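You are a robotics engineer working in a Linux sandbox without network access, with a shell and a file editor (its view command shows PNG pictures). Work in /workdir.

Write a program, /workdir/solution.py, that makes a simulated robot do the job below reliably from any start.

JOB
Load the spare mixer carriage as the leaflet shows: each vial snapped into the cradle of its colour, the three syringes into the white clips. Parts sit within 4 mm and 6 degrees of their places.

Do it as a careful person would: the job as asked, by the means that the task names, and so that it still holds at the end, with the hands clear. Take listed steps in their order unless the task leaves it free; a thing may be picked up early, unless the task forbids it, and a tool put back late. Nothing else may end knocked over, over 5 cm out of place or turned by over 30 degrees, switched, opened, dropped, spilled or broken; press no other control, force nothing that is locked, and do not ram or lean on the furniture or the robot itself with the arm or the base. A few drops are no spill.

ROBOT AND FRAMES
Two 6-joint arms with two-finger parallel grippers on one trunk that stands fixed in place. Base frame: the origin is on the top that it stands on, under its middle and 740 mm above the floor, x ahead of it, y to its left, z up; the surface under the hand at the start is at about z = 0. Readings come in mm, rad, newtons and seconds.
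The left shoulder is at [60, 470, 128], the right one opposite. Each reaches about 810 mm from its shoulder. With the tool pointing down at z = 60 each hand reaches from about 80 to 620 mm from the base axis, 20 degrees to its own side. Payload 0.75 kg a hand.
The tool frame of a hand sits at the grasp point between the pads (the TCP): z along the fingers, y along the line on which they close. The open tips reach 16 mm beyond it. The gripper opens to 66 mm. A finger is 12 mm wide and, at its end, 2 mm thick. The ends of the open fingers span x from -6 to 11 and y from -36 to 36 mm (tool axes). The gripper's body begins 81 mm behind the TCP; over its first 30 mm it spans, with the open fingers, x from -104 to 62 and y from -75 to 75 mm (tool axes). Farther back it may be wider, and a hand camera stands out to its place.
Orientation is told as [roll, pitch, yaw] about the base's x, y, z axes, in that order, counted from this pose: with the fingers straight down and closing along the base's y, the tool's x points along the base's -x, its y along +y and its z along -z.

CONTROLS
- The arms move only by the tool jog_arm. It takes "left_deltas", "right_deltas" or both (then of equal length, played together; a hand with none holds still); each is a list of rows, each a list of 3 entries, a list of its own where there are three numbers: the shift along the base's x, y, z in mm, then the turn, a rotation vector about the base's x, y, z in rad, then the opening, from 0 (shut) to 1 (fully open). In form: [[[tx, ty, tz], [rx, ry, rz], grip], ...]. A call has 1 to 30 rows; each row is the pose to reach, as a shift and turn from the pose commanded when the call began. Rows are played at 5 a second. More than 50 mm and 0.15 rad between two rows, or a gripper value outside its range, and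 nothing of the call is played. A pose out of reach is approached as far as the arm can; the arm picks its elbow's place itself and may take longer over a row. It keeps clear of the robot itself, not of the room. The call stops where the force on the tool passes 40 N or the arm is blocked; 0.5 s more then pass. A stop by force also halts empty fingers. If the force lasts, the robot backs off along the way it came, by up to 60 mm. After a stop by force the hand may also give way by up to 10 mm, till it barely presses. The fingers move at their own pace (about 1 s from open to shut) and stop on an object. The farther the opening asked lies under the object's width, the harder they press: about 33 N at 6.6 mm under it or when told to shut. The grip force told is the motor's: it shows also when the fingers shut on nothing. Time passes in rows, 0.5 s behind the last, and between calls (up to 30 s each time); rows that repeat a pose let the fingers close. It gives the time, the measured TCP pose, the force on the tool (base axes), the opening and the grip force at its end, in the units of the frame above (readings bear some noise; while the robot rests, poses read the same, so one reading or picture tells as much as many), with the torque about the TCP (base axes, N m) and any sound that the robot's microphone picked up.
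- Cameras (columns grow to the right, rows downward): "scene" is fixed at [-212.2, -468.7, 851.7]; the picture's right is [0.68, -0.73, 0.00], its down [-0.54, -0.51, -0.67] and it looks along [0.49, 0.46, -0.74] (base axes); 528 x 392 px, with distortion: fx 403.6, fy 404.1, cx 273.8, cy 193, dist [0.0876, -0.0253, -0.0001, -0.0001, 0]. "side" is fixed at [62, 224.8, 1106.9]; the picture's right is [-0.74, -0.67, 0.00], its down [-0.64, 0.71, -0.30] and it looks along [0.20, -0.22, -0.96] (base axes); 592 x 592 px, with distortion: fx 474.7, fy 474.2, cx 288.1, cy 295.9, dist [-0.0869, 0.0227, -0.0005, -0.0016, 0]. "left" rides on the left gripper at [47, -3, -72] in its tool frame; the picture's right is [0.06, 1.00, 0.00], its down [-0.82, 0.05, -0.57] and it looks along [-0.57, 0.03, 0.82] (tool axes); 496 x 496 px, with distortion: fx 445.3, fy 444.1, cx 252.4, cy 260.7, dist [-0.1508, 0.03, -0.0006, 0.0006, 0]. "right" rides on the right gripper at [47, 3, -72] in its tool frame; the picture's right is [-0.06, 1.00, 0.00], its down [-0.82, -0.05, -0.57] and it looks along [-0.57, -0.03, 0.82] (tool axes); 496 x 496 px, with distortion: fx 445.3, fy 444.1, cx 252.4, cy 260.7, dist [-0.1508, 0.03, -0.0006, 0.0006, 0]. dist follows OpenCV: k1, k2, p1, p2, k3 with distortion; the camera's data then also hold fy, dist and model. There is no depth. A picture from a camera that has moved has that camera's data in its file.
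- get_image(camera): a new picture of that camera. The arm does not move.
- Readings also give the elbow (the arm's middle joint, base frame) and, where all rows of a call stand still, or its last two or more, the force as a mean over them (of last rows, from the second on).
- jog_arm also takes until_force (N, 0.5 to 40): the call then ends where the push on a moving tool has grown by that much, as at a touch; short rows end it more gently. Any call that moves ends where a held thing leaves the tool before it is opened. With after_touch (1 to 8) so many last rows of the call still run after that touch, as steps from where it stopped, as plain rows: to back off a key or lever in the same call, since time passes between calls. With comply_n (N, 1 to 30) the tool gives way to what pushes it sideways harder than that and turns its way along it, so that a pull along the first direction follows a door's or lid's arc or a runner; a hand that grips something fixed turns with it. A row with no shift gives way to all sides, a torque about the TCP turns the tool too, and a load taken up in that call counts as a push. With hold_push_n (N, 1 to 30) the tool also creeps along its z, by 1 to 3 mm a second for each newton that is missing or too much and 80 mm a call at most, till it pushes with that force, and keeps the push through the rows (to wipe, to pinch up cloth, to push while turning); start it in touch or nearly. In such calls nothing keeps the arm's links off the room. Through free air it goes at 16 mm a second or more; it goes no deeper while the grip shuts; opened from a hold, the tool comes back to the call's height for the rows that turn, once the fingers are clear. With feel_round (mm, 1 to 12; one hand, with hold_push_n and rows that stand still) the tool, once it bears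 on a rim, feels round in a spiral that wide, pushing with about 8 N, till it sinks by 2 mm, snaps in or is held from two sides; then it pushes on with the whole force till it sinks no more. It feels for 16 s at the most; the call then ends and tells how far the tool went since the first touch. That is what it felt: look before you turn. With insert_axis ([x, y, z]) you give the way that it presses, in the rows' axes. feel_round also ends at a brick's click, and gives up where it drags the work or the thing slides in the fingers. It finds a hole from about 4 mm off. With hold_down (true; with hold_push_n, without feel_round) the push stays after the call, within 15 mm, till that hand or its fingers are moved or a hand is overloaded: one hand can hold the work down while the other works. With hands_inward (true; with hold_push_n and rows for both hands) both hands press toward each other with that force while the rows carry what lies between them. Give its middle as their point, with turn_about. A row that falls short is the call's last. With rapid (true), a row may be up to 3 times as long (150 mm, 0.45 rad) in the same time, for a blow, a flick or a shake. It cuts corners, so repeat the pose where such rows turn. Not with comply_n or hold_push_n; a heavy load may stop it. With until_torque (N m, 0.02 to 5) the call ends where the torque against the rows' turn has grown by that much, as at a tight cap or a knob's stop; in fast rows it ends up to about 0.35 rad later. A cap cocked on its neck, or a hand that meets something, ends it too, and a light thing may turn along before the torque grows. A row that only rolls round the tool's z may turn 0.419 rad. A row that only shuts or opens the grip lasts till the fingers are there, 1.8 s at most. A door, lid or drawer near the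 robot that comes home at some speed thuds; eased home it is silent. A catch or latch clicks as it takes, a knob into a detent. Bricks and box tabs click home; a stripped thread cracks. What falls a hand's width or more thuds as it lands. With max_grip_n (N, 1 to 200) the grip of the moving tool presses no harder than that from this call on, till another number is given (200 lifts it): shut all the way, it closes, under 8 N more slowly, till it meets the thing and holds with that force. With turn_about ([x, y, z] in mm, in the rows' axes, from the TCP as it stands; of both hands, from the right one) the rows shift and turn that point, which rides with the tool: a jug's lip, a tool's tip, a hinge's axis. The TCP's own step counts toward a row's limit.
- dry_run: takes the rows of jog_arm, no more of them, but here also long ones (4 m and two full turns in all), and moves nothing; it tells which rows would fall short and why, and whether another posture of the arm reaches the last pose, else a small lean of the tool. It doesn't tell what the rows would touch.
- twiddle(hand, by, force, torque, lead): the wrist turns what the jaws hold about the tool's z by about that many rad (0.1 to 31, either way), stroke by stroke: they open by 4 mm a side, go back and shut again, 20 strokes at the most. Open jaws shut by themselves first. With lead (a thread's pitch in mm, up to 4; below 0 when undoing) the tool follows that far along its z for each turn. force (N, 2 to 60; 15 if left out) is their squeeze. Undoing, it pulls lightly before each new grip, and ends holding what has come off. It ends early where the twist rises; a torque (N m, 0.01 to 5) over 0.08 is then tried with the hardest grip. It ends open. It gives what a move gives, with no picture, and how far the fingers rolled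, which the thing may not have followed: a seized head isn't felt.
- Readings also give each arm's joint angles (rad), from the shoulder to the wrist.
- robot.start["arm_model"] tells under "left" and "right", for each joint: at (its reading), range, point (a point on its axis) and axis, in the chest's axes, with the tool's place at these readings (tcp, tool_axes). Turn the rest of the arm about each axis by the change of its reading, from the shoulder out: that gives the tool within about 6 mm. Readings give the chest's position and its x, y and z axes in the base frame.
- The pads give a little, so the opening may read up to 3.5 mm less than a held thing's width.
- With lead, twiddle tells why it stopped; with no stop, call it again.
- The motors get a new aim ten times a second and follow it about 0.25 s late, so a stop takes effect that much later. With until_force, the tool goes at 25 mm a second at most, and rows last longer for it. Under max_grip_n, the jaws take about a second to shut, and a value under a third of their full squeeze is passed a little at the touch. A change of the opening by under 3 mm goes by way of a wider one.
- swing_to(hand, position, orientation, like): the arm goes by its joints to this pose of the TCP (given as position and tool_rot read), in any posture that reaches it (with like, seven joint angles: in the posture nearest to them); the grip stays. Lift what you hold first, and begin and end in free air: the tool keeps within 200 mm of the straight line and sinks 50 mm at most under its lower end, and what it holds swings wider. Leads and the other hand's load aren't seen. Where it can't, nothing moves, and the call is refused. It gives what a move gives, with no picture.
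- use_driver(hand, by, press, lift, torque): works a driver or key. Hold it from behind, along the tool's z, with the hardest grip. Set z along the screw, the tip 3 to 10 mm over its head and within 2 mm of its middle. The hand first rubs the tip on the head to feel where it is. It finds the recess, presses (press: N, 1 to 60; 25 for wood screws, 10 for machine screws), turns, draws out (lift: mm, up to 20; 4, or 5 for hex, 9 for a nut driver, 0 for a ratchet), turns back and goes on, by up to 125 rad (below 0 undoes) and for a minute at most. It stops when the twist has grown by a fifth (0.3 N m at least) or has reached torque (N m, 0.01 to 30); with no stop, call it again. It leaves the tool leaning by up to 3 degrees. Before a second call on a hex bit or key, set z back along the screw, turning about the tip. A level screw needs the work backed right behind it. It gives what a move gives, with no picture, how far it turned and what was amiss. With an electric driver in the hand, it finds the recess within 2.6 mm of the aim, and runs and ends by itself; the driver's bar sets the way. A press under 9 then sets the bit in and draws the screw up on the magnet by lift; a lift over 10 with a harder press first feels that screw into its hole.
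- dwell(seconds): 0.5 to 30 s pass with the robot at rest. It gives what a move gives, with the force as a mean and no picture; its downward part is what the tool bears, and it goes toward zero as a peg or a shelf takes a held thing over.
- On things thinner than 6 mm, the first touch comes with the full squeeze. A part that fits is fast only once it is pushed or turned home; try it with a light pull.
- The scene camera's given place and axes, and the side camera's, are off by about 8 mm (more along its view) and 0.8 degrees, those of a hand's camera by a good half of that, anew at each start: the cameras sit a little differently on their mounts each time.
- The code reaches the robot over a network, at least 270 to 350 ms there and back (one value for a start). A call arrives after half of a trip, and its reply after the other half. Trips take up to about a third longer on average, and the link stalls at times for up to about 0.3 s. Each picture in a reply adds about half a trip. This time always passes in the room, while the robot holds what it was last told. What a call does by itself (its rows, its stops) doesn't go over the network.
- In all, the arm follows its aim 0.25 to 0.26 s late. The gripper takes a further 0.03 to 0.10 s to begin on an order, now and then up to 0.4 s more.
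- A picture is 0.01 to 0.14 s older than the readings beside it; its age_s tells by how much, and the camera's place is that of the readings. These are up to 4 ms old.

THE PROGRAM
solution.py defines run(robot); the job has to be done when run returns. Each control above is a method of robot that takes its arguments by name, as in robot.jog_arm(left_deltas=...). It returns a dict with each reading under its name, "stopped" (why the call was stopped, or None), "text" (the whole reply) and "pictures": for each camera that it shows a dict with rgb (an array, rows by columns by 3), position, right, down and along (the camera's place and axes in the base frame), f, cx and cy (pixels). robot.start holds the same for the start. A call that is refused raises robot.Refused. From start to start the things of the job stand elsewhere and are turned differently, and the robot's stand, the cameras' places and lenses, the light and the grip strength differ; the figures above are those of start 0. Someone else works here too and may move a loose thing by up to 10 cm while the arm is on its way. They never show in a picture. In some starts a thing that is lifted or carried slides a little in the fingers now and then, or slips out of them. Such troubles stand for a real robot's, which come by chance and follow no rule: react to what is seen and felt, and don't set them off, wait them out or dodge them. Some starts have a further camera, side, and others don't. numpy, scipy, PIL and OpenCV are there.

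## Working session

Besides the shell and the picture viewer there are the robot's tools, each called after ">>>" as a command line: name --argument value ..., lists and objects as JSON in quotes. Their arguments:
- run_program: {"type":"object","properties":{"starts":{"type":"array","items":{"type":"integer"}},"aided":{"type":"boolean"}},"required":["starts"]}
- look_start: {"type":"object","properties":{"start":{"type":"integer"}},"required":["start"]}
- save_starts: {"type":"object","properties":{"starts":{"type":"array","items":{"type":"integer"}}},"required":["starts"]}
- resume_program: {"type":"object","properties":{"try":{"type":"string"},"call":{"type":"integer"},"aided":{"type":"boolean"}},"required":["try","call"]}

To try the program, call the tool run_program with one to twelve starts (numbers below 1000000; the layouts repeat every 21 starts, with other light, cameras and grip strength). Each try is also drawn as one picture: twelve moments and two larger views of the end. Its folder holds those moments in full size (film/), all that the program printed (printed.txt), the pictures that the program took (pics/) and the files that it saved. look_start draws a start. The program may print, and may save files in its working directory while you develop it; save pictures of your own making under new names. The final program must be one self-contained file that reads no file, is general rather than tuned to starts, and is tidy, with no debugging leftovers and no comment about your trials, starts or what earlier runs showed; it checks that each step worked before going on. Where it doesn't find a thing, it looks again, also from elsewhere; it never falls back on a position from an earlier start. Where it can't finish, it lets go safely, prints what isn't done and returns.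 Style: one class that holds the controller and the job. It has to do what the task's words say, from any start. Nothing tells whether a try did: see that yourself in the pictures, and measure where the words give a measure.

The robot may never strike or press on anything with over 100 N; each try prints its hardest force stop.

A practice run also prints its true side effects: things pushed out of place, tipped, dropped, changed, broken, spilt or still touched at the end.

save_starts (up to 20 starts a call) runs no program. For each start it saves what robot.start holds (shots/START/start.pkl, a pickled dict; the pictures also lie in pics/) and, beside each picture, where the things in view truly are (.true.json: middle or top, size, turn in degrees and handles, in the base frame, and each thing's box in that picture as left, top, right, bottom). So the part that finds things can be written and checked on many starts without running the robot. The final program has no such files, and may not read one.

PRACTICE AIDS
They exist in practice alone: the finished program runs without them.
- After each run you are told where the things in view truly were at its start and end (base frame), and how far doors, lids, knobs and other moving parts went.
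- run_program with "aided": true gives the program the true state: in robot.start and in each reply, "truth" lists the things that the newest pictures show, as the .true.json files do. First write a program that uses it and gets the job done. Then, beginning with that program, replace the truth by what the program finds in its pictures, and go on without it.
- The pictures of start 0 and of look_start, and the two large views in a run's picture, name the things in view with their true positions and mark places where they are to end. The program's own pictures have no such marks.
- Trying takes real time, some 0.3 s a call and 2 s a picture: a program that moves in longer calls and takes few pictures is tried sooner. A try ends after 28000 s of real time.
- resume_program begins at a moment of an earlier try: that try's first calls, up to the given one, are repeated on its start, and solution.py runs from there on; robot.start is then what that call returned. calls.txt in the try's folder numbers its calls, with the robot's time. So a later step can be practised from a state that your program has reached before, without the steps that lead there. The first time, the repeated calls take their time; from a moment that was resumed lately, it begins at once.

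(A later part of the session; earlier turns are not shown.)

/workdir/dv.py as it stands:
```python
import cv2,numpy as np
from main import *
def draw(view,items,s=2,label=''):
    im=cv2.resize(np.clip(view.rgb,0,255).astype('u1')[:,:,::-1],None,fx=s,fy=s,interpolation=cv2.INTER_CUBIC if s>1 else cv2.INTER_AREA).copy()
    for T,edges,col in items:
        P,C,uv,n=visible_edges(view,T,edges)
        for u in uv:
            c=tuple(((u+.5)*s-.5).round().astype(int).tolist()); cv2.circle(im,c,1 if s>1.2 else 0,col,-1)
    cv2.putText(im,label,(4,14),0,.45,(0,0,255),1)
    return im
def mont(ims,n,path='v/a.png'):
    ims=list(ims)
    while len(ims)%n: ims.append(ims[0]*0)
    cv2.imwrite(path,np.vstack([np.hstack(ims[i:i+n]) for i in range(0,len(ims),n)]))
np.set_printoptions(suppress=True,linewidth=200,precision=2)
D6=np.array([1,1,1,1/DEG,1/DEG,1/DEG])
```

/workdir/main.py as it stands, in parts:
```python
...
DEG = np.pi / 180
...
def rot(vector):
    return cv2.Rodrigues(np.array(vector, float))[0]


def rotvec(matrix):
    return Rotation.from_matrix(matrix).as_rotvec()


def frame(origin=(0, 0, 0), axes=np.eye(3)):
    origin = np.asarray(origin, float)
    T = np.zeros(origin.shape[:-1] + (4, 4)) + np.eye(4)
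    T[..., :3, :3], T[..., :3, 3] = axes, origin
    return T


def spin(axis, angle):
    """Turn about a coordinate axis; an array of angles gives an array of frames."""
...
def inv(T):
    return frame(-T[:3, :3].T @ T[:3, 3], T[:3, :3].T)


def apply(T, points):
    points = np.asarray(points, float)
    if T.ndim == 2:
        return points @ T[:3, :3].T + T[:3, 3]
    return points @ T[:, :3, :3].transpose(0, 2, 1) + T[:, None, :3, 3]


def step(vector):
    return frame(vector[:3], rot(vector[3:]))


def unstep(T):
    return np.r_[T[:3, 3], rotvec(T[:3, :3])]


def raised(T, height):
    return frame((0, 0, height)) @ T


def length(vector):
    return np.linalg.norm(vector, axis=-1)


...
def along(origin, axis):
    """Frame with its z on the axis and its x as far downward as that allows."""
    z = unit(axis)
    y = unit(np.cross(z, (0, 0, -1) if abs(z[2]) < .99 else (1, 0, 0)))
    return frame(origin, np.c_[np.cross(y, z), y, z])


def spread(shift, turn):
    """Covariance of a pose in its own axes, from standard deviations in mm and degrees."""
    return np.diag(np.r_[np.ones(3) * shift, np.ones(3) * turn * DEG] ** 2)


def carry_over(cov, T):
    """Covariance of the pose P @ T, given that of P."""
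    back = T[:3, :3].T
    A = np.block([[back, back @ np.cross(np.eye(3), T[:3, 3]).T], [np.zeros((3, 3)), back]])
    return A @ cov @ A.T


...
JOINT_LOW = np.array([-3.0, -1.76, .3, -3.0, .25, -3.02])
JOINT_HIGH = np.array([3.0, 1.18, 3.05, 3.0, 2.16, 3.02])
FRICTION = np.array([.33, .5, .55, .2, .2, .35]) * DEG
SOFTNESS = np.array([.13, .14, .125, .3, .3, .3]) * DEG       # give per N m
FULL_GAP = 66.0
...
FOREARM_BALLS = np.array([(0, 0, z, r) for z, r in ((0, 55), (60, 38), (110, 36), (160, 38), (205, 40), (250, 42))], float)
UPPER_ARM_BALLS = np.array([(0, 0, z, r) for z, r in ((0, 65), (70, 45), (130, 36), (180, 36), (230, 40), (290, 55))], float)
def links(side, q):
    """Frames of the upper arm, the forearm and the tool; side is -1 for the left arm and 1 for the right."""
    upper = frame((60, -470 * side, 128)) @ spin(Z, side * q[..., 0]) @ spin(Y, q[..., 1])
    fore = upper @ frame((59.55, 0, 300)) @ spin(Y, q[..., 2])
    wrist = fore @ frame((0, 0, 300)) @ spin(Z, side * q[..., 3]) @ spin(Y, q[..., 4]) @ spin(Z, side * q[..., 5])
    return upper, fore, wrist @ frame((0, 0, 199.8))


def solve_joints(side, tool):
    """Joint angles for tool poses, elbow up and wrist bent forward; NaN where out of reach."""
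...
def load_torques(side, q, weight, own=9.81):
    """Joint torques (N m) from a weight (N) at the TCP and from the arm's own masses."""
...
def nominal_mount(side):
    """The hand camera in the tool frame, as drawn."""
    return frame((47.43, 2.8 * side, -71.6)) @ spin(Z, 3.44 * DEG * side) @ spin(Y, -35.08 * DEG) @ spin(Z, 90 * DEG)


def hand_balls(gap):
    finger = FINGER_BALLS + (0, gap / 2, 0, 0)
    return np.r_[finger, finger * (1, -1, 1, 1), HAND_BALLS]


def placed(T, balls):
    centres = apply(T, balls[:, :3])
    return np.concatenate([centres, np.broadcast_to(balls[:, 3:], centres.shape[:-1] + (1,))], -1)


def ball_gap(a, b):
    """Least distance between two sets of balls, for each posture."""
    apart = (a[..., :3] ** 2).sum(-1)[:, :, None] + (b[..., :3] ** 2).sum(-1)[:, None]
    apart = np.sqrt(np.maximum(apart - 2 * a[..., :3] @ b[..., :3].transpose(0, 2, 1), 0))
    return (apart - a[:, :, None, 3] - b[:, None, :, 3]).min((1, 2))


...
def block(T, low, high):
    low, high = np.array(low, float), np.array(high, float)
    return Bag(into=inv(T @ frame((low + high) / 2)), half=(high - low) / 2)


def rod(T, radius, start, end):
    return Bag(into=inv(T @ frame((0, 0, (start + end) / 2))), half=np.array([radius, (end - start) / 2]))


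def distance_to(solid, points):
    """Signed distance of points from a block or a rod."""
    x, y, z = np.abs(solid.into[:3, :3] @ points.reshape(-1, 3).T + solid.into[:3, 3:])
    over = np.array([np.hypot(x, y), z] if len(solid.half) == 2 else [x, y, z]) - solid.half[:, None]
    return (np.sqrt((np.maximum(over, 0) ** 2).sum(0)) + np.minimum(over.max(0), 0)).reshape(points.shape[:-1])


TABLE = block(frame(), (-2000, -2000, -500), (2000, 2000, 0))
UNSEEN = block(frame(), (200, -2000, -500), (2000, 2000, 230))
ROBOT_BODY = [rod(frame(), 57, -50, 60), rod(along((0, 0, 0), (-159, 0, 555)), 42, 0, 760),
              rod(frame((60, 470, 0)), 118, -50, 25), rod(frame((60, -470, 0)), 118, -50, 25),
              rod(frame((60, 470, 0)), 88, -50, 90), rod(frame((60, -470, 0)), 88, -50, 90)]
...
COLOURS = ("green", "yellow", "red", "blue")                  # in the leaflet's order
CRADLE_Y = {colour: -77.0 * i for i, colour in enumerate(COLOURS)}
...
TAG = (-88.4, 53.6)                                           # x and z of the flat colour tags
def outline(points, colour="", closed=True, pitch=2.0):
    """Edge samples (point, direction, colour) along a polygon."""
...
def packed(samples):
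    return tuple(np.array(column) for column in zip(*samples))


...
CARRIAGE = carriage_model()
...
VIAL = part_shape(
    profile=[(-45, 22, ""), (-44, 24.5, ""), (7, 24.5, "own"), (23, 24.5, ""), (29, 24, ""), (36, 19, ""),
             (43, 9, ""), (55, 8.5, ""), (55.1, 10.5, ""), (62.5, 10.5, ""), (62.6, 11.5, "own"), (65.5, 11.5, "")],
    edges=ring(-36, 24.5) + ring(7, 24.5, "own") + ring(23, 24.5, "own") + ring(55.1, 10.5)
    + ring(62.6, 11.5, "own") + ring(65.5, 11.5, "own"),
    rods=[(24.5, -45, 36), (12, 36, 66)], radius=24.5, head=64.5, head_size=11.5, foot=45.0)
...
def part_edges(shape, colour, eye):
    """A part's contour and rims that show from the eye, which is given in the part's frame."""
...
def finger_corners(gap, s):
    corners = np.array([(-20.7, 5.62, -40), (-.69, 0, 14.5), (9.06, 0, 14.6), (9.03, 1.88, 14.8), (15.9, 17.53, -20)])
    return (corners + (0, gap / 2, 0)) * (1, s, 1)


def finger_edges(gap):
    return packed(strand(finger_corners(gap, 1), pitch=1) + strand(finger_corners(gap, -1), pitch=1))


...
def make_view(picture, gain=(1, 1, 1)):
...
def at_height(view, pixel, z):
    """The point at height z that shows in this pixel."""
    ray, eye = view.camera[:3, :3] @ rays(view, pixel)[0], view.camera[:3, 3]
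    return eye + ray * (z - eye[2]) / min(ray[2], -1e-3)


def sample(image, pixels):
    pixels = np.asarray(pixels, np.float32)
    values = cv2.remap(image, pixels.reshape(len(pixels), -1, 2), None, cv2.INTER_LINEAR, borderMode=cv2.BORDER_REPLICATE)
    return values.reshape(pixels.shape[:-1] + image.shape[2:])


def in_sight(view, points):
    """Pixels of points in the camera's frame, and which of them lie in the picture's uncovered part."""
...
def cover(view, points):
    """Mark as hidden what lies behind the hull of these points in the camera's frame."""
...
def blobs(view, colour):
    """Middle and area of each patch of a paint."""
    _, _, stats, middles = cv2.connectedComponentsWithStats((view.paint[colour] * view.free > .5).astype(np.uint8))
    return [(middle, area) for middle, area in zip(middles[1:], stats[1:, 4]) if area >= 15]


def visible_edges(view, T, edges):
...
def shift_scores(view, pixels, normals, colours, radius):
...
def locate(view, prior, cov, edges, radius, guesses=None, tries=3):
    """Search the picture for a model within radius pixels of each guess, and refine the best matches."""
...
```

View /workdir/v/m_side.png

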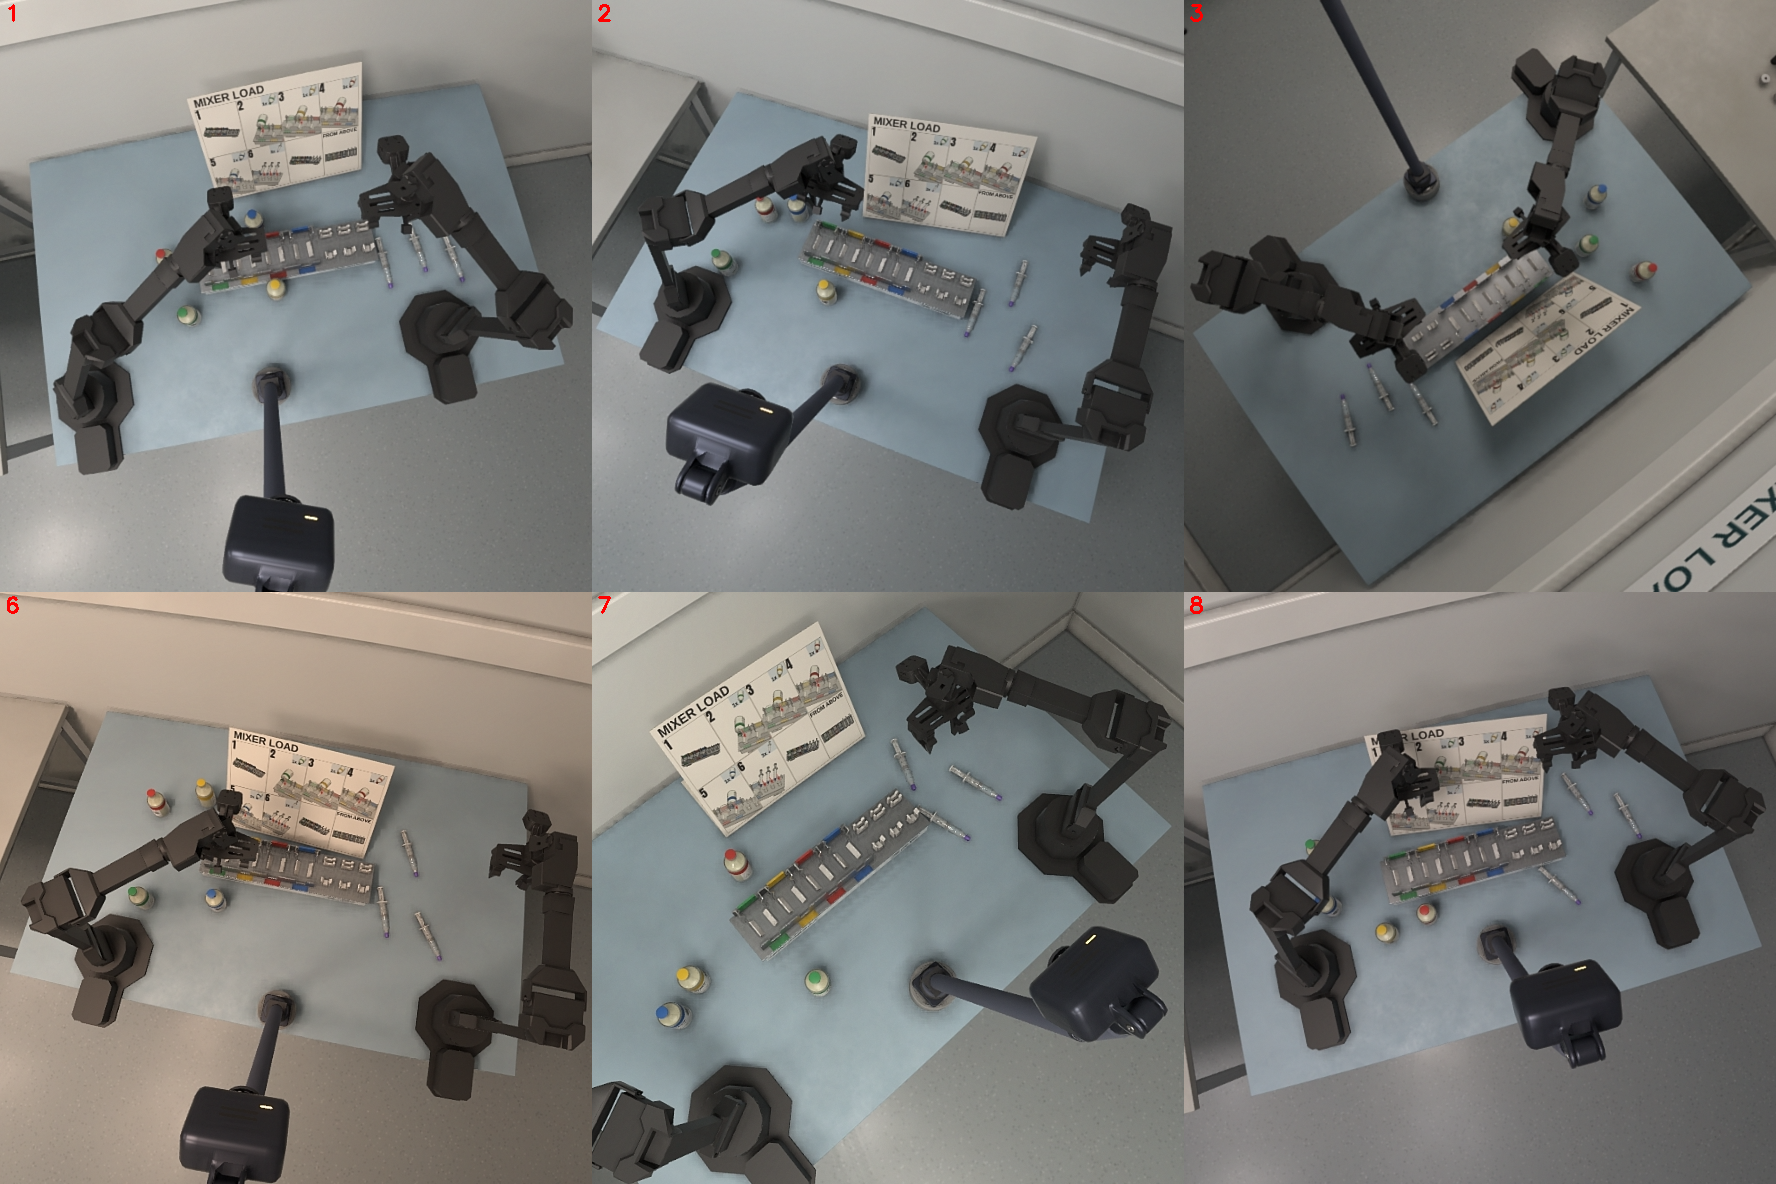

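```bash
cd /workdir; cat > src/d_find.py <<'E'
# ---------------------------------------------------------------- finding things

def gaze(target, distance, heading, pitch):
    """Camera poses that look at the target from that distance, along that heading and that far downward."""
    facing = frame(target) @ spin(Z, heading) @ spin(Y, np.pi / 2 + pitch) @ spin(Z, np.pi / 2)
    return facing @ frame(np.multiply.outer(distance, (0, 0, -1)))


def guess_carriage(view):
    """The carriage's rough pose from two of its colour tags, or None."""
    tags = [(colour, at_height(view, pixel, TAG[1])) for colour in COLOURS for pixel, area in blobs(view, colour) if area > 100]
    spots, colours = CARRIAGE.spots
    best, most = None, 11
    for (first, a), (second, b) in combinations(tags, 2):
        apart = CRADLE_Y[first] - CRADLE_Y[second]
        if apart and abs(length(a - b) / apart - 1) < .2:
            T = (frame((a + b) / 2) @ spin(Z, np.arctan2(b[0] - a[0], a[1] - b[1]))
                 @ frame((-TAG[0], -(CRADLE_Y[first] + CRADLE_Y[second]) / 2, -TAG[1])))
            pixels, keep = in_sight(view, apply(inv(view.camera) @ T, spots))
            score = sum((1.5 * sample(view.paint[c], pixels) - .5)[keep & (colours == c)].sum() for c in COLOURS)
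            if score > most:
                best, most = T, score
    return best


def fit_part(view, part, pose, cov, radius, guesses=None):
    """Measure a part near the given pose. The fit also holds its pose in the base frame."""
    into = inv(view.camera)
    fit = locate(view, into @ pose, cov, lambda eye: part_edges(part.shape, part.colour, eye), radius,
                 guesses and [into @ guess for guess in guesses])
    if fit:
        fit.pose = view.camera @ fit.T
    return fit


def spot_parts(view, part):
    """Fits of all that looks like this part, standing (a vial) or lying (a syringe) on the table."""
    shape, fits = part.shape, []
    for pixel, area in blobs(view, part.colour):
        head = at_height(view, pixel, shape.foot + shape.head if shape is VIAL else shape.radius)
        size = np.sqrt(area / np.pi) * apply(inv(view.camera), head)[2] / view.focal[0]
        if not .55 < size / shape.head_size < 1.35:
            continue
        if shape is VIAL:
            fits.append(fit_part(view, part, frame(head - (0, 0, shape.head)), spread((8, 8, 1), .3), 6))
        else:
            axes = [np.array([np.cos(a), np.sin(a), 0]) for a in np.arange(0, 360, 3) * DEG]
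            guesses = [along(head - shape.head * axis, axis) for axis in axes]
            scores = [edge_score(view, part, guess) for guess in guesses]
            tried = [fit_part(view, part, guesses[i], spread((1, 6, 6), (3, .3, .3)), 4) for i in np.argsort(scores)[-3:]]
            fits.append(max(filter(None, tried), key=lambda fit: fit.support, default=None))
    return [fit for fit in fits if fit]


def edge_score(view, part, pose):
    points, colours, pixels, normals = visible_edges(view, inv(view.camera) @ pose, lambda eye: part_edges(part.shape, part.colour, eye))
    return shift_scores(view, pixels, normals, colours, 0).max() / (len(points) + 60)


E
cat > src/e_class.py <<'E'
# ---------------------------------------------------------------- the job

PARKED = np.array([-.35, -.4, 1.6, 0, 1.9, 0])
SWEEP = ([(turn, -.49, 1.76, 0, 2.05, 0) for turn in (-.25, .35, .9, 1.4)]
         + [(turn, .1, 1.16, 0, 1.97, 0) for turn in (1.3, .9, .5, .1)])
MARGIN = 25.0                                                 # room kept while travelling
TABLE_COLOUR = np.array([135, 152, 154])


class Loader:
    def __init__(self, robot):
        self.robot = robot
        self.arms = [Bag(name=name, side=side, offsets=np.zeros(6), shift=np.zeros(3), mount=nominal_mount(side),
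                         opening=FULL_GAP, held=None, gain=np.ones(3), finger_fits=[], sightings=[],
                         lag=np.zeros((6, 3)), lag_cov=np.tile(np.diag([.03, .12, .15]) * DEG, (6, 1, 1)) ** 2)
                     for name, side in (("left", -1), ("right", 1))]
        self.carriage = self.leaflet = None
        self.parts = []
        self.read(robot.start)

    # ------------------------------------------------------------ moving

    def read(self, reply):
        for arm in self.arms:
            if arm.name + "_position" in reply:
                turn = Rotation.from_euler("xyz", reply[arm.name + "_tool_rot"]).as_matrix() * (-1, 1, -1)
                arm.q = solve_joints(arm.side, frame(reply[arm.name + "_position"], turn))
                arm.gap = reply[arm.name + "_finger_gap"]
        return reply

    def tool(self, arm, q=None):
        """Where the tool truly is at these joint readings."""
        return frame(arm.shift) @ links(arm.side, (arm.q if q is None else q) + arm.offsets)[2]

    def joints(self, arm, tool, spare=0.0):
        """The joint readings at which the tool truly has these poses; NaN where it cannot."""
        true = solve_joints(arm.side, frame(-arm.shift) @ tool)
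        q = true - arm.offsets
        within = (np.minimum(q, true) > JOINT_LOW + spare) & (np.maximum(q, true) < JOINT_HIGH - spare)
        return np.where(within.all(-1, keepdims=True), q, np.nan)

    def lag_terms(self, arm, q, trend):
        torque = load_torques(arm.side, q, arm.held.shape.weight if arm.held else 0.0)
        return np.stack([torque, trend + 0 * q, 1 + 0 * q], -1)

    def command_for(self, arm, q, trend=0.0):
        """The command at which the soft joints come to rest at q, when they get there moving with that trend."""
        return q - (self.lag_terms(arm, q, trend) * (arm.lag + np.c_[SOFTNESS, -FRICTION, np.zeros(6)])).sum(-1)

    def learn_lag(self, arm, wanted, trend):
        """Kalman step for each joint's sag, friction and offset."""
        terms = self.lag_terms(arm, wanted, trend)
        arm.lag_cov = arm.lag_cov + (np.diag([.002, .025, .035]) * DEG) ** 2
        pull = np.einsum("jab,jb->ja", arm.lag_cov, terms)
        gain = pull / ((pull * terms).sum(1) + (.07 * DEG) ** 2)[:, None] * np.abs(trend)[:, None]
        arm.lag = arm.lag + gain * np.clip(arm.q - wanted, -.4 * DEG, .4 * DEG)[:, None]
        arm.lag_cov = arm.lag_cov - gain[:, :, None] * pull[:, None]

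    def sync(self, arm):
        """Give the arm a known command at the place where it is."""
        q = self.command_for(arm, arm.q)
        arm.aim = links(arm.side, q)[2]
        self.read(self.robot.swing_to(
            hand=arm.name, position=arm.aim[:3, 3].tolist(), like=np.insert(q, 2, 0).tolist(),
            orientation=Rotation.from_matrix(arm.aim[:3, :3] * (-1, 1, -1)).as_euler("xyz").tolist()))

    def jog(self, arm, aims):
        for first in range(0, len(aims), 30):
            rows = [[(T[:3, 3] - arm.aim[:3, 3]).tolist(), rotvec(T[:3, :3] @ arm.aim[:3, :3].T).tolist(), arm.opening / FULL_GAP]
                    for T in aims[first:first + 30]]
            stopped = self.read(self.robot.jog_arm(**{arm.name + "_deltas": rows}))["stopped"]
            arm.aim = aims[first + len(rows) - 1]
            if stopped:
                self.sync(arm)
                raise RuntimeError(f"the {arm.name} arm was stopped: {stopped}")

    def grip(self, arm, opening):
        if opening != arm.opening:
            arm.opening = opening
            self.jog(arm, [arm.aim] * 2)

    def follow(self, arm, path, pace=30.0, free=True):
        """Go through these postures at up to pace mm a row, leading each joint by its sag and friction."""
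        path = np.vstack([arm.q, path])
        fine = np.vstack([path[:1]] + [np.linspace(a, b, 21)[1:] for a, b in zip(path, path[1:])])
        tools = self.tool(arm, fine)
        turn = np.maximum(np.linalg.norm(np.diff(tools[:, :3, :3], axis=0), axis=(1, 2)) / 2 ** .5, np.abs(np.diff(fine, axis=0)).max(1))
        effort = np.r_[0, np.cumsum(np.maximum(length(np.diff(tools[:, :3, 3], axis=0)), 280 * turn))] / pace
        rows = np.arange(int(effort[-1]) + (3 if effort[-1] > 1 else 1))
        speed = np.minimum(rows, rows[::-1]).clip(max=2) + 1
        q = np.stack([np.interp(np.cumsum(speed) / speed.sum() * effort[-1], effort, column) for column in fine.T], 1)
        q = np.vstack([q, q[-1], q[-1]])
        trend = np.zeros_like(q)
        for i, change in enumerate(np.diff(np.vstack([arm.q, q[:-1]]), axis=0)):
            trend[i] = np.where(np.abs(change) > .02 * DEG, np.sign(change), trend[i - 1])
        self.jog(arm, links(arm.side, self.command_for(arm, q, trend))[2])
        if free:
            self.learn_lag(arm, q[-1], trend[-2])

    def line_to(self, arm, start, goal):
        """Postures along the straight line between two tool poses."""
        shift, turn = goal[:3, 3] - start[:3, 3], rotvec(goal[:3, :3] @ start[:3, :3].T)
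        shares = np.linspace(0, 1, int(length(shift) / 12) + 2)[1:]
        return self.joints(arm, np.array([frame(start[:3, 3] + t * shift, rot(t * turn) @ start[:3, :3]) for t in shares]))

    def slide(self, arm, goal, pace=12.0, within=np.inf, free=True):
        """Move the tool straight to a pose, and correct it till it is that near."""
        for _ in range(5):
            path = self.line_to(arm, self.tool(arm), goal)
            if np.isnan(path).any():
                raise RuntimeError(f"the {arm.name} arm does not reach that far")
            self.follow(arm, path, pace, free)
            if length(unstep(inv(goal) @ self.tool(arm)) * (1, 1, 1, 60, 60, 60)) < within:
                break

    # ------------------------------------------------------------ keeping clear

    def solids(self, without=None, boxes=CARRIAGE.hull):
        """All that the arms must keep off, but for the table."""
        solids = ROBOT_BODY + (self.leaflet or [UNSEEN])
        if self.carriage is not None:
            solids = solids + [block(self.carriage, box[:3], box[3:]) for box in boxes]
        return solids + [rod(part.pose, *piece) for part in self.parts for piece in part.shape.rods
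                         if part is not without and part.pose is not None]

    def balls(self, arm, q, gap, load=None):
        """Balls that cover the hand with its load, and those that cover the links, for each posture."""
        upper, fore, tool = links(arm.side, np.atleast_2d(q) + arm.offsets)
        hand = hand_balls(gap) if load is None else np.r_[load, hand_balls(gap)]
        return placed(frame(arm.shift) @ tool, hand), placed(fore, FOREARM_BALLS), placed(upper, UPPER_ARM_BALLS)

    def room(self, arm, q, solids, gap=FULL_GAP, load=None):
        """Least distance of the arm from the solids, from the other arm and from itself, for each posture."""
        hand, fore, upper = self.balls(arm, q, gap, load)
        moving = np.concatenate([hand, fore], 1)
        other = self.other(arm)
        gaps = [(distance_to(solid, moving[..., :3]) - moving[..., 3]).min(1) for solid in solids]
        gaps += [ball_gap(moving, np.concatenate(self.balls(other, PARKED, FULL_GAP), 1)) - 10,
                 ball_gap(hand, upper), ball_gap(hand[:, :-3], fore) + 15]
        return np.min(gaps, 0)

    def other(self, arm):
        return self.arms[arm is self.arms[0]]

    def route(self, arm, goal):
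        """Postures that lead to the goal with room to spare, over the things on the table where that can be done."""
        solids, start = self.solids(arm.held) + [TABLE], arm.q
        load = placed(arm.hold, arm.held.shape.balls) if arm.held else None
        ends, end_room = self.tool(arm, np.array([start, goal])), self.room(arm, [start, goal], solids, arm.gap, load)

        def spare(vias):
            path = [start] + vias + [goal]
            q = np.vstack([np.linspace(a, b, int(length((b - a) * (3, 3, 3, 1.5, 1.5, 1)) / .1) + 2) for a, b in zip(path, path[1:])])
            gone = length(self.tool(arm, q)[:, None, :3, 3] - ends[:, :3, 3])
            return (self.room(arm, q, solids, arm.gap, load) - np.minimum(MARGIN, (end_room - 3 + .12 * gone).min(1))).min()

        def above(q, height):
            hand = self.balls(arm, q, arm.gap, load)[0][0]
            rise = max(0, height - (hand[:, 2] - hand[:, 3]).min())
            lifted = self.joints(arm, raised(self.tool(arm, q), rise))
            return q - (0, rise / 400, 0, 0, 0, 0) if np.isnan(lifted[0]) else lifted

        def choices():
            if length(ends[0, :3, 3] - ends[1, :3, 3]) < 100:
                yield []
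            for height in (145, 200, 290):
                yield [above(start, height), above(goal, height)]
            rng = np.random.default_rng(0)
            for _ in range(80):
                a, b = above(start, rng.uniform(60, 260)), above(goal, rng.uniform(60, 260))
                middle = a + (b - a) * rng.uniform(0, 1, 6) + rng.normal((0, -.25, 0, 0, 0, 0), .25)
                yield [a, middle.clip(JOINT_LOW + .1, JOINT_HIGH - .1), b]

        best, most = None, -MARGIN / 2
        for vias in choices():
            left = spare(vias)
            if left > most:
                best, most = vias + [goal], left
            if left >= 0:
                break
        if best is None:
            raise RuntimeError(f"no free way for the {arm.name} arm")
        return best

    def go(self, arm, goal):
        if goal is not PARKED:
            self.park(self.other(arm))
        self.follow(arm, self.route(arm, np.array(goal)))
        if np.abs(arm.q - goal).max() > 3 * DEG:
            self.sync(arm)
            raise RuntimeError(f"the {arm.name} arm did not arrive")

    def park(self, arm):
        if np.abs(arm.q - PARKED).max() > 3 * DEG:
            self.go(arm, PARKED)

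    # ------------------------------------------------------------ looking

    def snap(self, arm):
        return Bag(arm=arm, q=arm.q, gap=arm.gap, picture=self.robot.get_image(camera=arm.name)["pictures"][arm.name])

    def view(self, shot):
        view = make_view(shot.picture, shot.arm.gain)
        view.camera = self.tool(shot.arm, shot.q) @ shot.arm.mount
        for s in (-1, 1):
            cover(view, apply(inv(shot.arm.mount), packed(outline(finger_corners(shot.gap, s), pitch=1))[0]))
        return view

    def viewpoint(self, arm, target, distance, heading=None, pitch=65 * DEG):
        """The free posture with an open view of the target that comes nearest to the wishes, or None."""
        grid = np.array(list(product((1, 1.25, 1.6, 2), np.arange(0, 360, 15) * DEG, np.arange(35, 90, 10) * DEG)))
        cameras = gaze(target, distance * grid[:, 0], grid[:, 1], grid[:, 2])
        q = self.joints(arm, cameras @ inv(arm.mount), spare=.05)
        cost = 3 * grid[:, 0] + 2 * np.abs(grid[:, 2] - pitch) + .3 * length(q - arm.q) + 3 * np.maximum(.7 - q[:, 4], 0)
        if heading is not None:
            cost += 2 * np.abs((grid[:, 1] - heading + np.pi) % (2 * np.pi) - np.pi)
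        order = np.argsort(cost)[:np.isfinite(cost).sum()]
        solids = self.solids() + [TABLE]
        for first in range(0, len(order), 40):
            some = order[first:first + 40]
            sight = np.linspace(target, cameras[some, :3, 3], 16)[5:]
            good = np.min([distance_to(solid, sight).min(0) for solid in solids], 0) > 10
            good &= self.room(arm, q[some], solids) > MARGIN + 10
            if good.any():
                return q[some[good][0]]
        return None

    def look(self, arm, target, distance, heading=None, pitch=65 * DEG):
        q = self.viewpoint(arm, target, distance, heading, pitch)
        if q is None:
            return None
        self.grip(arm, FULL_GAP)
        self.go(arm, q)
        return self.snap(arm)

    def sweep(self, arm):
        shots = []
        for q in SWEEP:
            self.go(arm, q)
            shots.append(self.snap(arm))
        return shots

    # ------------------------------------------------------------ calibration

    def balance(self, arm, shots):
        """Take the camera's colour cast and brightness out, by the bluer half of what it saw, which is the table."""
        pixels = np.concatenate([np.asarray(shot.picture["rgb"])[:170:6, ::6].reshape(-1, 3) for shot in shots]) + 1.0
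        pixels = pixels[pixels.sum(1) > .7 * np.median(pixels.sum(1))]
        blueness = pixels[:, 2] / pixels[:, 0]
        arm.gain = TABLE_COLOUR / np.median(pixels[blueness > np.median(blueness)], 0)

    def sight_fingers(self, arm):
        """Measure how the camera sits on the hand."""
        prior, edges = inv(nominal_mount(arm.side)), finger_edges(arm.gap)
        guesses = [frame((0, 0, back)) @ prior for back in range(-15, 16, 5)]
        fit = locate(make_view(self.snap(arm).picture), prior, carry_over(spread((3, 3, 7), .6), prior), lambda eye: edges, 50, guesses)
        if fit and fit.share > .4:
            arm.finger_fits.append((fit.T, self.weights(fit, spread(.2, .2))))

    @staticmethod
    def weights(fit, noise):
        return np.linalg.inv(np.linalg.cholesky(4 * np.linalg.inv(fit.info + 1e-4 * np.eye(6)) + noise))

    def sight_carriage(self, shot, rough=False):
        """Measure the carriage in a picture, going by its colour tags or by what is known so far."""
        view, arm = self.view(shot), shot.arm
        pose = guess_carriage(view) if rough else self.carriage
        if pose is None:
            return False
        held = inv(self.tool(arm, shot.q)) @ pose
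        cov = spread(8, 3) if rough else carry_over(spread(3, 1), held)
        fit = locate(view, inv(view.camera) @ pose, cov, carriage_edges, 30)
        if not fit or fit.share < .3 or fit.support < 80:
            return False
        arm.sightings.append((shot.q, fit.T, self.weights(fit, carry_over(spread(.4, .12), held))))
        return True

    def calibrate(self):
        """Solve for the carriage's place and each arm's joint offsets and camera mount from all sightings."""
        scale = np.r_[np.array([1, 1, 1, 3, 3, 4]) * DEG, 1.5, 1.5, 1.5, 2.5, 2.5, 6, np.ones(3) * .4 * DEG]

        def misfit(values):
            self.carriage = frame((*values[:2], 0)) @ spin(Z, values[2] * DEG)
            errors = [values[3:]]
            for arm, own in zip(self.arms, values[3:].reshape(2, -1) * scale):
                arm.offsets, arm.shift, arm.mount = own[:6], own[6:9], nominal_mount(arm.side) @ step(own[9:])
                pairs = [(weights, inv(T) @ inv(arm.mount)) for T, weights in arm.finger_fits]
                if arm.sightings:
                    q, T, weights = packed(arm.sightings)
                    pairs += zip(weights, np.linalg.inv(self.tool(arm, q) @ arm.mount @ T) @ self.carriage)
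                if pairs:
                    weights, off = packed(pairs)
                    errors.append(np.einsum("nab,nb->na", weights, np.c_[off[:, :3, 3], rotvec(off[:, :3, :3])]).ravel())
            return np.concatenate(errors)

        known = [np.r_[arm.offsets, arm.shift, unstep(inv(nominal_mount(arm.side)) @ arm.mount)] / scale for arm in self.arms]
        values = np.r_[self.carriage[:2, 3], unstep(self.carriage)[5] / DEG, np.concatenate(known)]
        for loss in ("soft_l1", "cauchy"):
            values = least_squares(misfit, values, loss=loss, f_scale=3, max_nfev=30, ftol=1e-5).x
        misfit(values)

    def survey(self):
        shots = []
        for arm in self.arms:
            self.sync(arm)
        for arm in self.arms:
            self.park(arm)
        for arm in self.arms:
            for opening in (30.0, FULL_GAP):
                self.grip(arm, opening)
                self.sight_fingers(arm)
            shots += self.sweep(arm)
            self.balance(arm, shots[-len(SWEEP):])
        self.digest(shots)

    def digest(self, shots):
        for shot in shots:
            self.sight_carriage(shot, rough=True)
        seen = [unstep(self.tool(arm, q) @ arm.mount @ T) for arm in self.arms for q, T, _ in arm.sightings]
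        self.carriage = step(np.median(seen, 0))
        self.calibrate()
        for arm in self.arms:
            arm.sightings = []
        for shot in shots:
            self.sight_carriage(shot)
        self.calibrate()


E
cat > src/dev_tail.py <<'E'
import pickle, time, traceback
np.set_printoptions(suppress=True, linewidth=200, precision=2)
D6 = np.array([1, 1, 1, 1 / DEG, 1 / DEG, 1 / DEG])
class Dev(Loader):
    def __init__(self, robot):
        self.shots = []; self.moves = []; self.calls = 0; self.t0 = time.time()
        super().__init__(robot)
    def read(self, reply):
        self.reply = reply; self.calls += 1
        return super().read(reply)
    def snap(self, arm):
        s = super().snap(arm); s.id = len(self.shots); self.calls += 1
        self.shots.append(dict(arm=arm.name, q=s.q, gap=s.gap, picture=dict(s.picture), hold=getattr(arm, 'hold', None), held=arm.held and arm.held.colour,
                               parts=[(p.colour, p.pose) for p in self.parts]))
        print('  shot', s.id, arm.name, self.tool(arm)[:3, 3].round(), 'gap', s.gap)
        return s
    def follow(self, arm, path, pace=30.0, free=True):
        q0 = arm.q
        try: super().follow(arm, path, pace, free)
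        finally:
            g = np.atleast_2d(path)[-1]; r = self.reply
            self.moves.append((arm.name, q0, g, arm.q, free))
            print('   ', self.calls - 1, arm.name, 'to', self.tool(arm, g)[:3, 3].round(), 'err', self.tool(arm)[:3, 3] - self.tool(arm, g)[:3, 3], (arm.q - g) / DEG, 'F', r.get(arm.name + '_wrist_force'), 'gap', arm.gap, 't', r.get('clock'), *[f'{k}={v}' for k, v in r.items() if 'sound' in k or 'heard' in k])
    def calibrate(self):
        super().calibrate()
        print('  cal', unstep(self.carriage) * D6, *[f'\n      {a.name} n={len(a.sightings)}+{len(a.finger_fits)} {a.offsets / DEG} {a.shift} {unstep(inv(nominal_mount(a.side)) @ a.mount) * D6}' for a in self.arms])
    def save(self):
        keep = ('offsets', 'shift', 'mount', 'gain', 'lag', 'lag_cov', 'sightings', 'finger_fits')
        pickle.dump(dict(shots=self.shots, moves=self.moves, carriage=self.carriage, arms=[{k: getattr(a, k) for k in keep} for a in self.arms]), open('log.pkl', 'wb'))
        for a in self.arms: print(a.name, 'lag', (a.lag / DEG).T)
        print('real s', time.time() - self.t0, 'cpu', time.process_time())
E
cat > src/t_survey.py <<'E'
def run(robot):
    d = Dev(robot)
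    try:
        d.survey()
    except Exception:
        print(traceback.format_exc())
    d.save()
E
cat > mk.sh <<'E'
#!/bin/bash
cd /workdir
cat src/[a-g]_*.py > main.py
if [ -n "$1" ]; then cat main.py src/dev_tail.py src/$1 > solution.py; fi
python3 -c "import main"
E
chmod +x mk.sh; ./mk.sh t_survey.py
cat > fake.py <<'E'
from dv import *
import pickle
class Fake:
    class Refused(Exception): pass
    def __init__(s,k):
        s.start=pickle.load(open(f'shots/{k}/start.pkl','rb')); s.T={}; s.g={}; s.t=0
        for h in('left','right'):
            s.T[h]=frame(s.start[h+'_position'],Rotation.from_euler('xyz',s.start[h+'_tool_rot']).as_matrix()*(-1,1,-1)); s.g[h]=66
    def out(s):
        o={'stopped':None,'clock':round(s.t,1)}
        for h,side in(('left',-1),('right',1)):
            q=solve_joints(side,s.T[h]); T=links(side,q+SOFTNESS*load_torques(side,q,0))[2]
            o[h+'_position']=T[:3,3]; o[h+'_tool_rot']=Rotation.from_matrix(T[:3,:3]*(-1,1,-1)).as_euler('xyz'); o[h+'_finger_gap']=s.g[h]
        return o
    def swing_to(s,hand,position,orientation,like):
        s.T[hand]=frame(position,Rotation.from_euler('xyz',orientation).as_matrix()*(-1,1,-1)); return s.out()
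    def jog_arm(s,**k):
        for h in s.T:
            if h+'_deltas' in k:
                T0=P=s.T[h]; assert len(k[h+'_deltas'])<=30
                for d,w,g in k[h+'_deltas']:
                    T=frame(T0[:3,3]+d,rot(w)@T0[:3,:3]); e=unstep(inv(P)@T); assert length(e[:3])<50 and length(e[3:])<.15,e; P=T; s.t+=.2
                s.T[h]=T; s.g[h]=g*66; s.t+=.9
        return s.out()
    def get_image(s,camera): return {'pictures':{camera:s.start['pictures'][camera]}}
if __name__=='__main__':
    import solution; solution.run(Fake(3))
E
python3 fake.py 2>&1 | tail -70
```

```text
numpy/_core/fromnumeric.py:3860: RuntimeWarning: Mean of empty slice.
  return _methods._mean(a, axis=axis, dtype=dtype,
numpy/_core/_methods.py:144: RuntimeWarning: invalid value encountered in scalar divide
  ret = ret.dtype.type(ret / rcount)
    3 left to [272. 547. 337.] err [-0.03 -0.01  0.04] [-0.   -0.01 -0.    0.    0.    0.  ] F None gap 66.0 t 5.3
    4 right to [ 272. -547.  337.] err [-0.03  0.01  0.04] [-0.   -0.01 -0.    0.    0.    0.  ] F None gap 66.0 t 9.2
  shot 0 left [272. 547. 337.] gap 30.0
  shot 1 left [272. 547. 337.] gap 66.0
    9 left to [217. 510. 313.] err [-0.01 -0.    0.  ] [-0. -0.  0.  0.  0.  0.] F None gap 66.0 t 14.1
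  shot 2 left [217. 510. 313.] gap 66.0
    11 left to [213. 414. 313.] err [-0.  0.  0.] [ 0. -0.  0.  0.  0.  0.] F None gap 66.0 t 17.0
  shot 3 left [213. 414. 313.] gap 66.0
    13 left to [161. 343. 313.] err [-0.  0.  0.] [ 0. -0.  0.  0.  0.  0.] F None gap 66.0 t 19.9
  shot 4 left [161. 343. 313.] gap 66.0
    15 left to [ 88. 310. 313.] err [-0.  0.  0.] [ 0. -0.  0.  0.  0.  0.] F None gap 66.0 t 22.6
  shot 5 left [ 88. 310. 313.] gap 66.0
    17 left to [156. 126. 313.] err [-0.01  0.04  0.07] [ 0.   -0.01 -0.    0.    0.    0.  ] F None gap 66.0 t 25.7
  shot 6 left [156. 126. 313.] gap 66.0
    19 left to [282. 190. 313.] err [-0.01  0.01  0.03] [-0. -0. -0.  0.  0.  0.] F None gap 66.0 t 28.4
  shot 7 left [282. 190. 313.] gap 66.0
    21 left to [373. 299. 313.] err [-0.01  0.01  0.03] [ 0. -0. -0.  0.  0.  0.] F None gap 66.0 t 31.1
  shot 8 left [373. 299. 313.] gap 66.0
    23 left to [415. 434. 313.] err [-0.02  0.    0.03] [ 0. -0. -0.  0.  0.  0.] F None gap 66.0 t 33.8
  shot 9 left [415. 434. 313.] gap 66.0
  shot 10 right [ 272. -547.  337.] gap 30.0
  shot 11 right [ 272. -547.  337.] gap 66.0
    29 left to [272. 547. 337.] err [ 0.01  0.   -0.01] [ 0.  0. -0.  0. -0.  0.] F None gap 66.0 t 39.5
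    30 right to [ 217. -510.  313.] err [-0.01  0.    0.  ] [-0. -0.  0.  0.  0.  0.] F None gap 66.0 t 41.8
  shot 12 right [ 217. -510.  313.] gap 66.0
    32 right to [ 213. -414.  313.] err [-0. -0.  0.] [ 0. -0.  0.  0.  0.  0.] F None gap 66.0 t 44.7
  shot 13 right [ 213. -414.  313.] gap 66.0
    34 right to [ 161. -343.  313.] err [-0. -0.  0.] [ 0. -0.  0.  0.  0.  0.] F None gap 66.0 t 47.6
  shot 14 right [ 161. -343.  313.] gap 66.0
    36 right to [  88. -310.  313.] err [-0. -0.  0.] [ 0. -0.  0.  0.  0.  0.] F None gap 66.0 t 50.3
  shot 15 right [  88. -310.  313.] gap 66.0
    38 right to [ 156. -126.  313.] err [-0.01 -0.04  0.07] [ 0.   -0.01 -0.    0.    0.    0.  ] F None gap 66.0 t 53.4
  shot 16 right [ 156. -126.  313.] gap 66.0
    40 right to [ 282. -190.  313.] err [-0.01 -0.01  0.03] [ 0. -0. -0.  0.  0.  0.] F None gap 66.0 t 56.1
  shot 17 right [ 282. -190.  313.] gap 66.0
    42 right to [ 373. -299.  313.] err [-0.01 -0.01  0.03] [-0. -0. -0.  0.  0.  0.] F None gap 66.0 t 58.8
  shot 18 right [ 373. -299.  313.] gap 66.0
    44 right to [ 415. -434.  313.] err [-0.02 -0.    0.03] [ 0. -0. -0.  0.  0.  0.] F None gap 66.0 t 61.5
  shot 19 right [ 415. -434.  313.] gap 66.0
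Traceback (most recent call last):
  File "/workdir/solution.py", line 925, in run
    d.survey()
    ~~~~~~~~^^
  File "/workdir/solution.py", line 876, in survey
    self.digest(shots)
    ~~~~~~~~~~~^^^^^^^
  File "/workdir/solution.py", line 882, in digest
    self.carriage = step(np.median(seen, 0))
                    ~~~~^^^^^^^^^^^^^^^^^^^^
  File "/workdir/solution.py", line 55, in step
    return frame(vector[:3], rot(vector[3:]))
                 ~~~~~~^^^^
IndexError: invalid index to scalar variable.

left lag [[ 0.   -0.   -0.    0.   -0.    0.  ]
 [ 0.   -0.   -0.    0.    0.   -0.  ]
 [ 0.   -0.01 -0.    0.    0.    0.  ]]
right lag [[ 0.   -0.   -0.    0.   -0.    0.  ]
 [-0.   -0.    0.    0.    0.   -0.  ]
 [ 0.   -0.01 -0.    0.    0.    0.  ]]
real s 4.104309558868408 cpu 4.527701392
```

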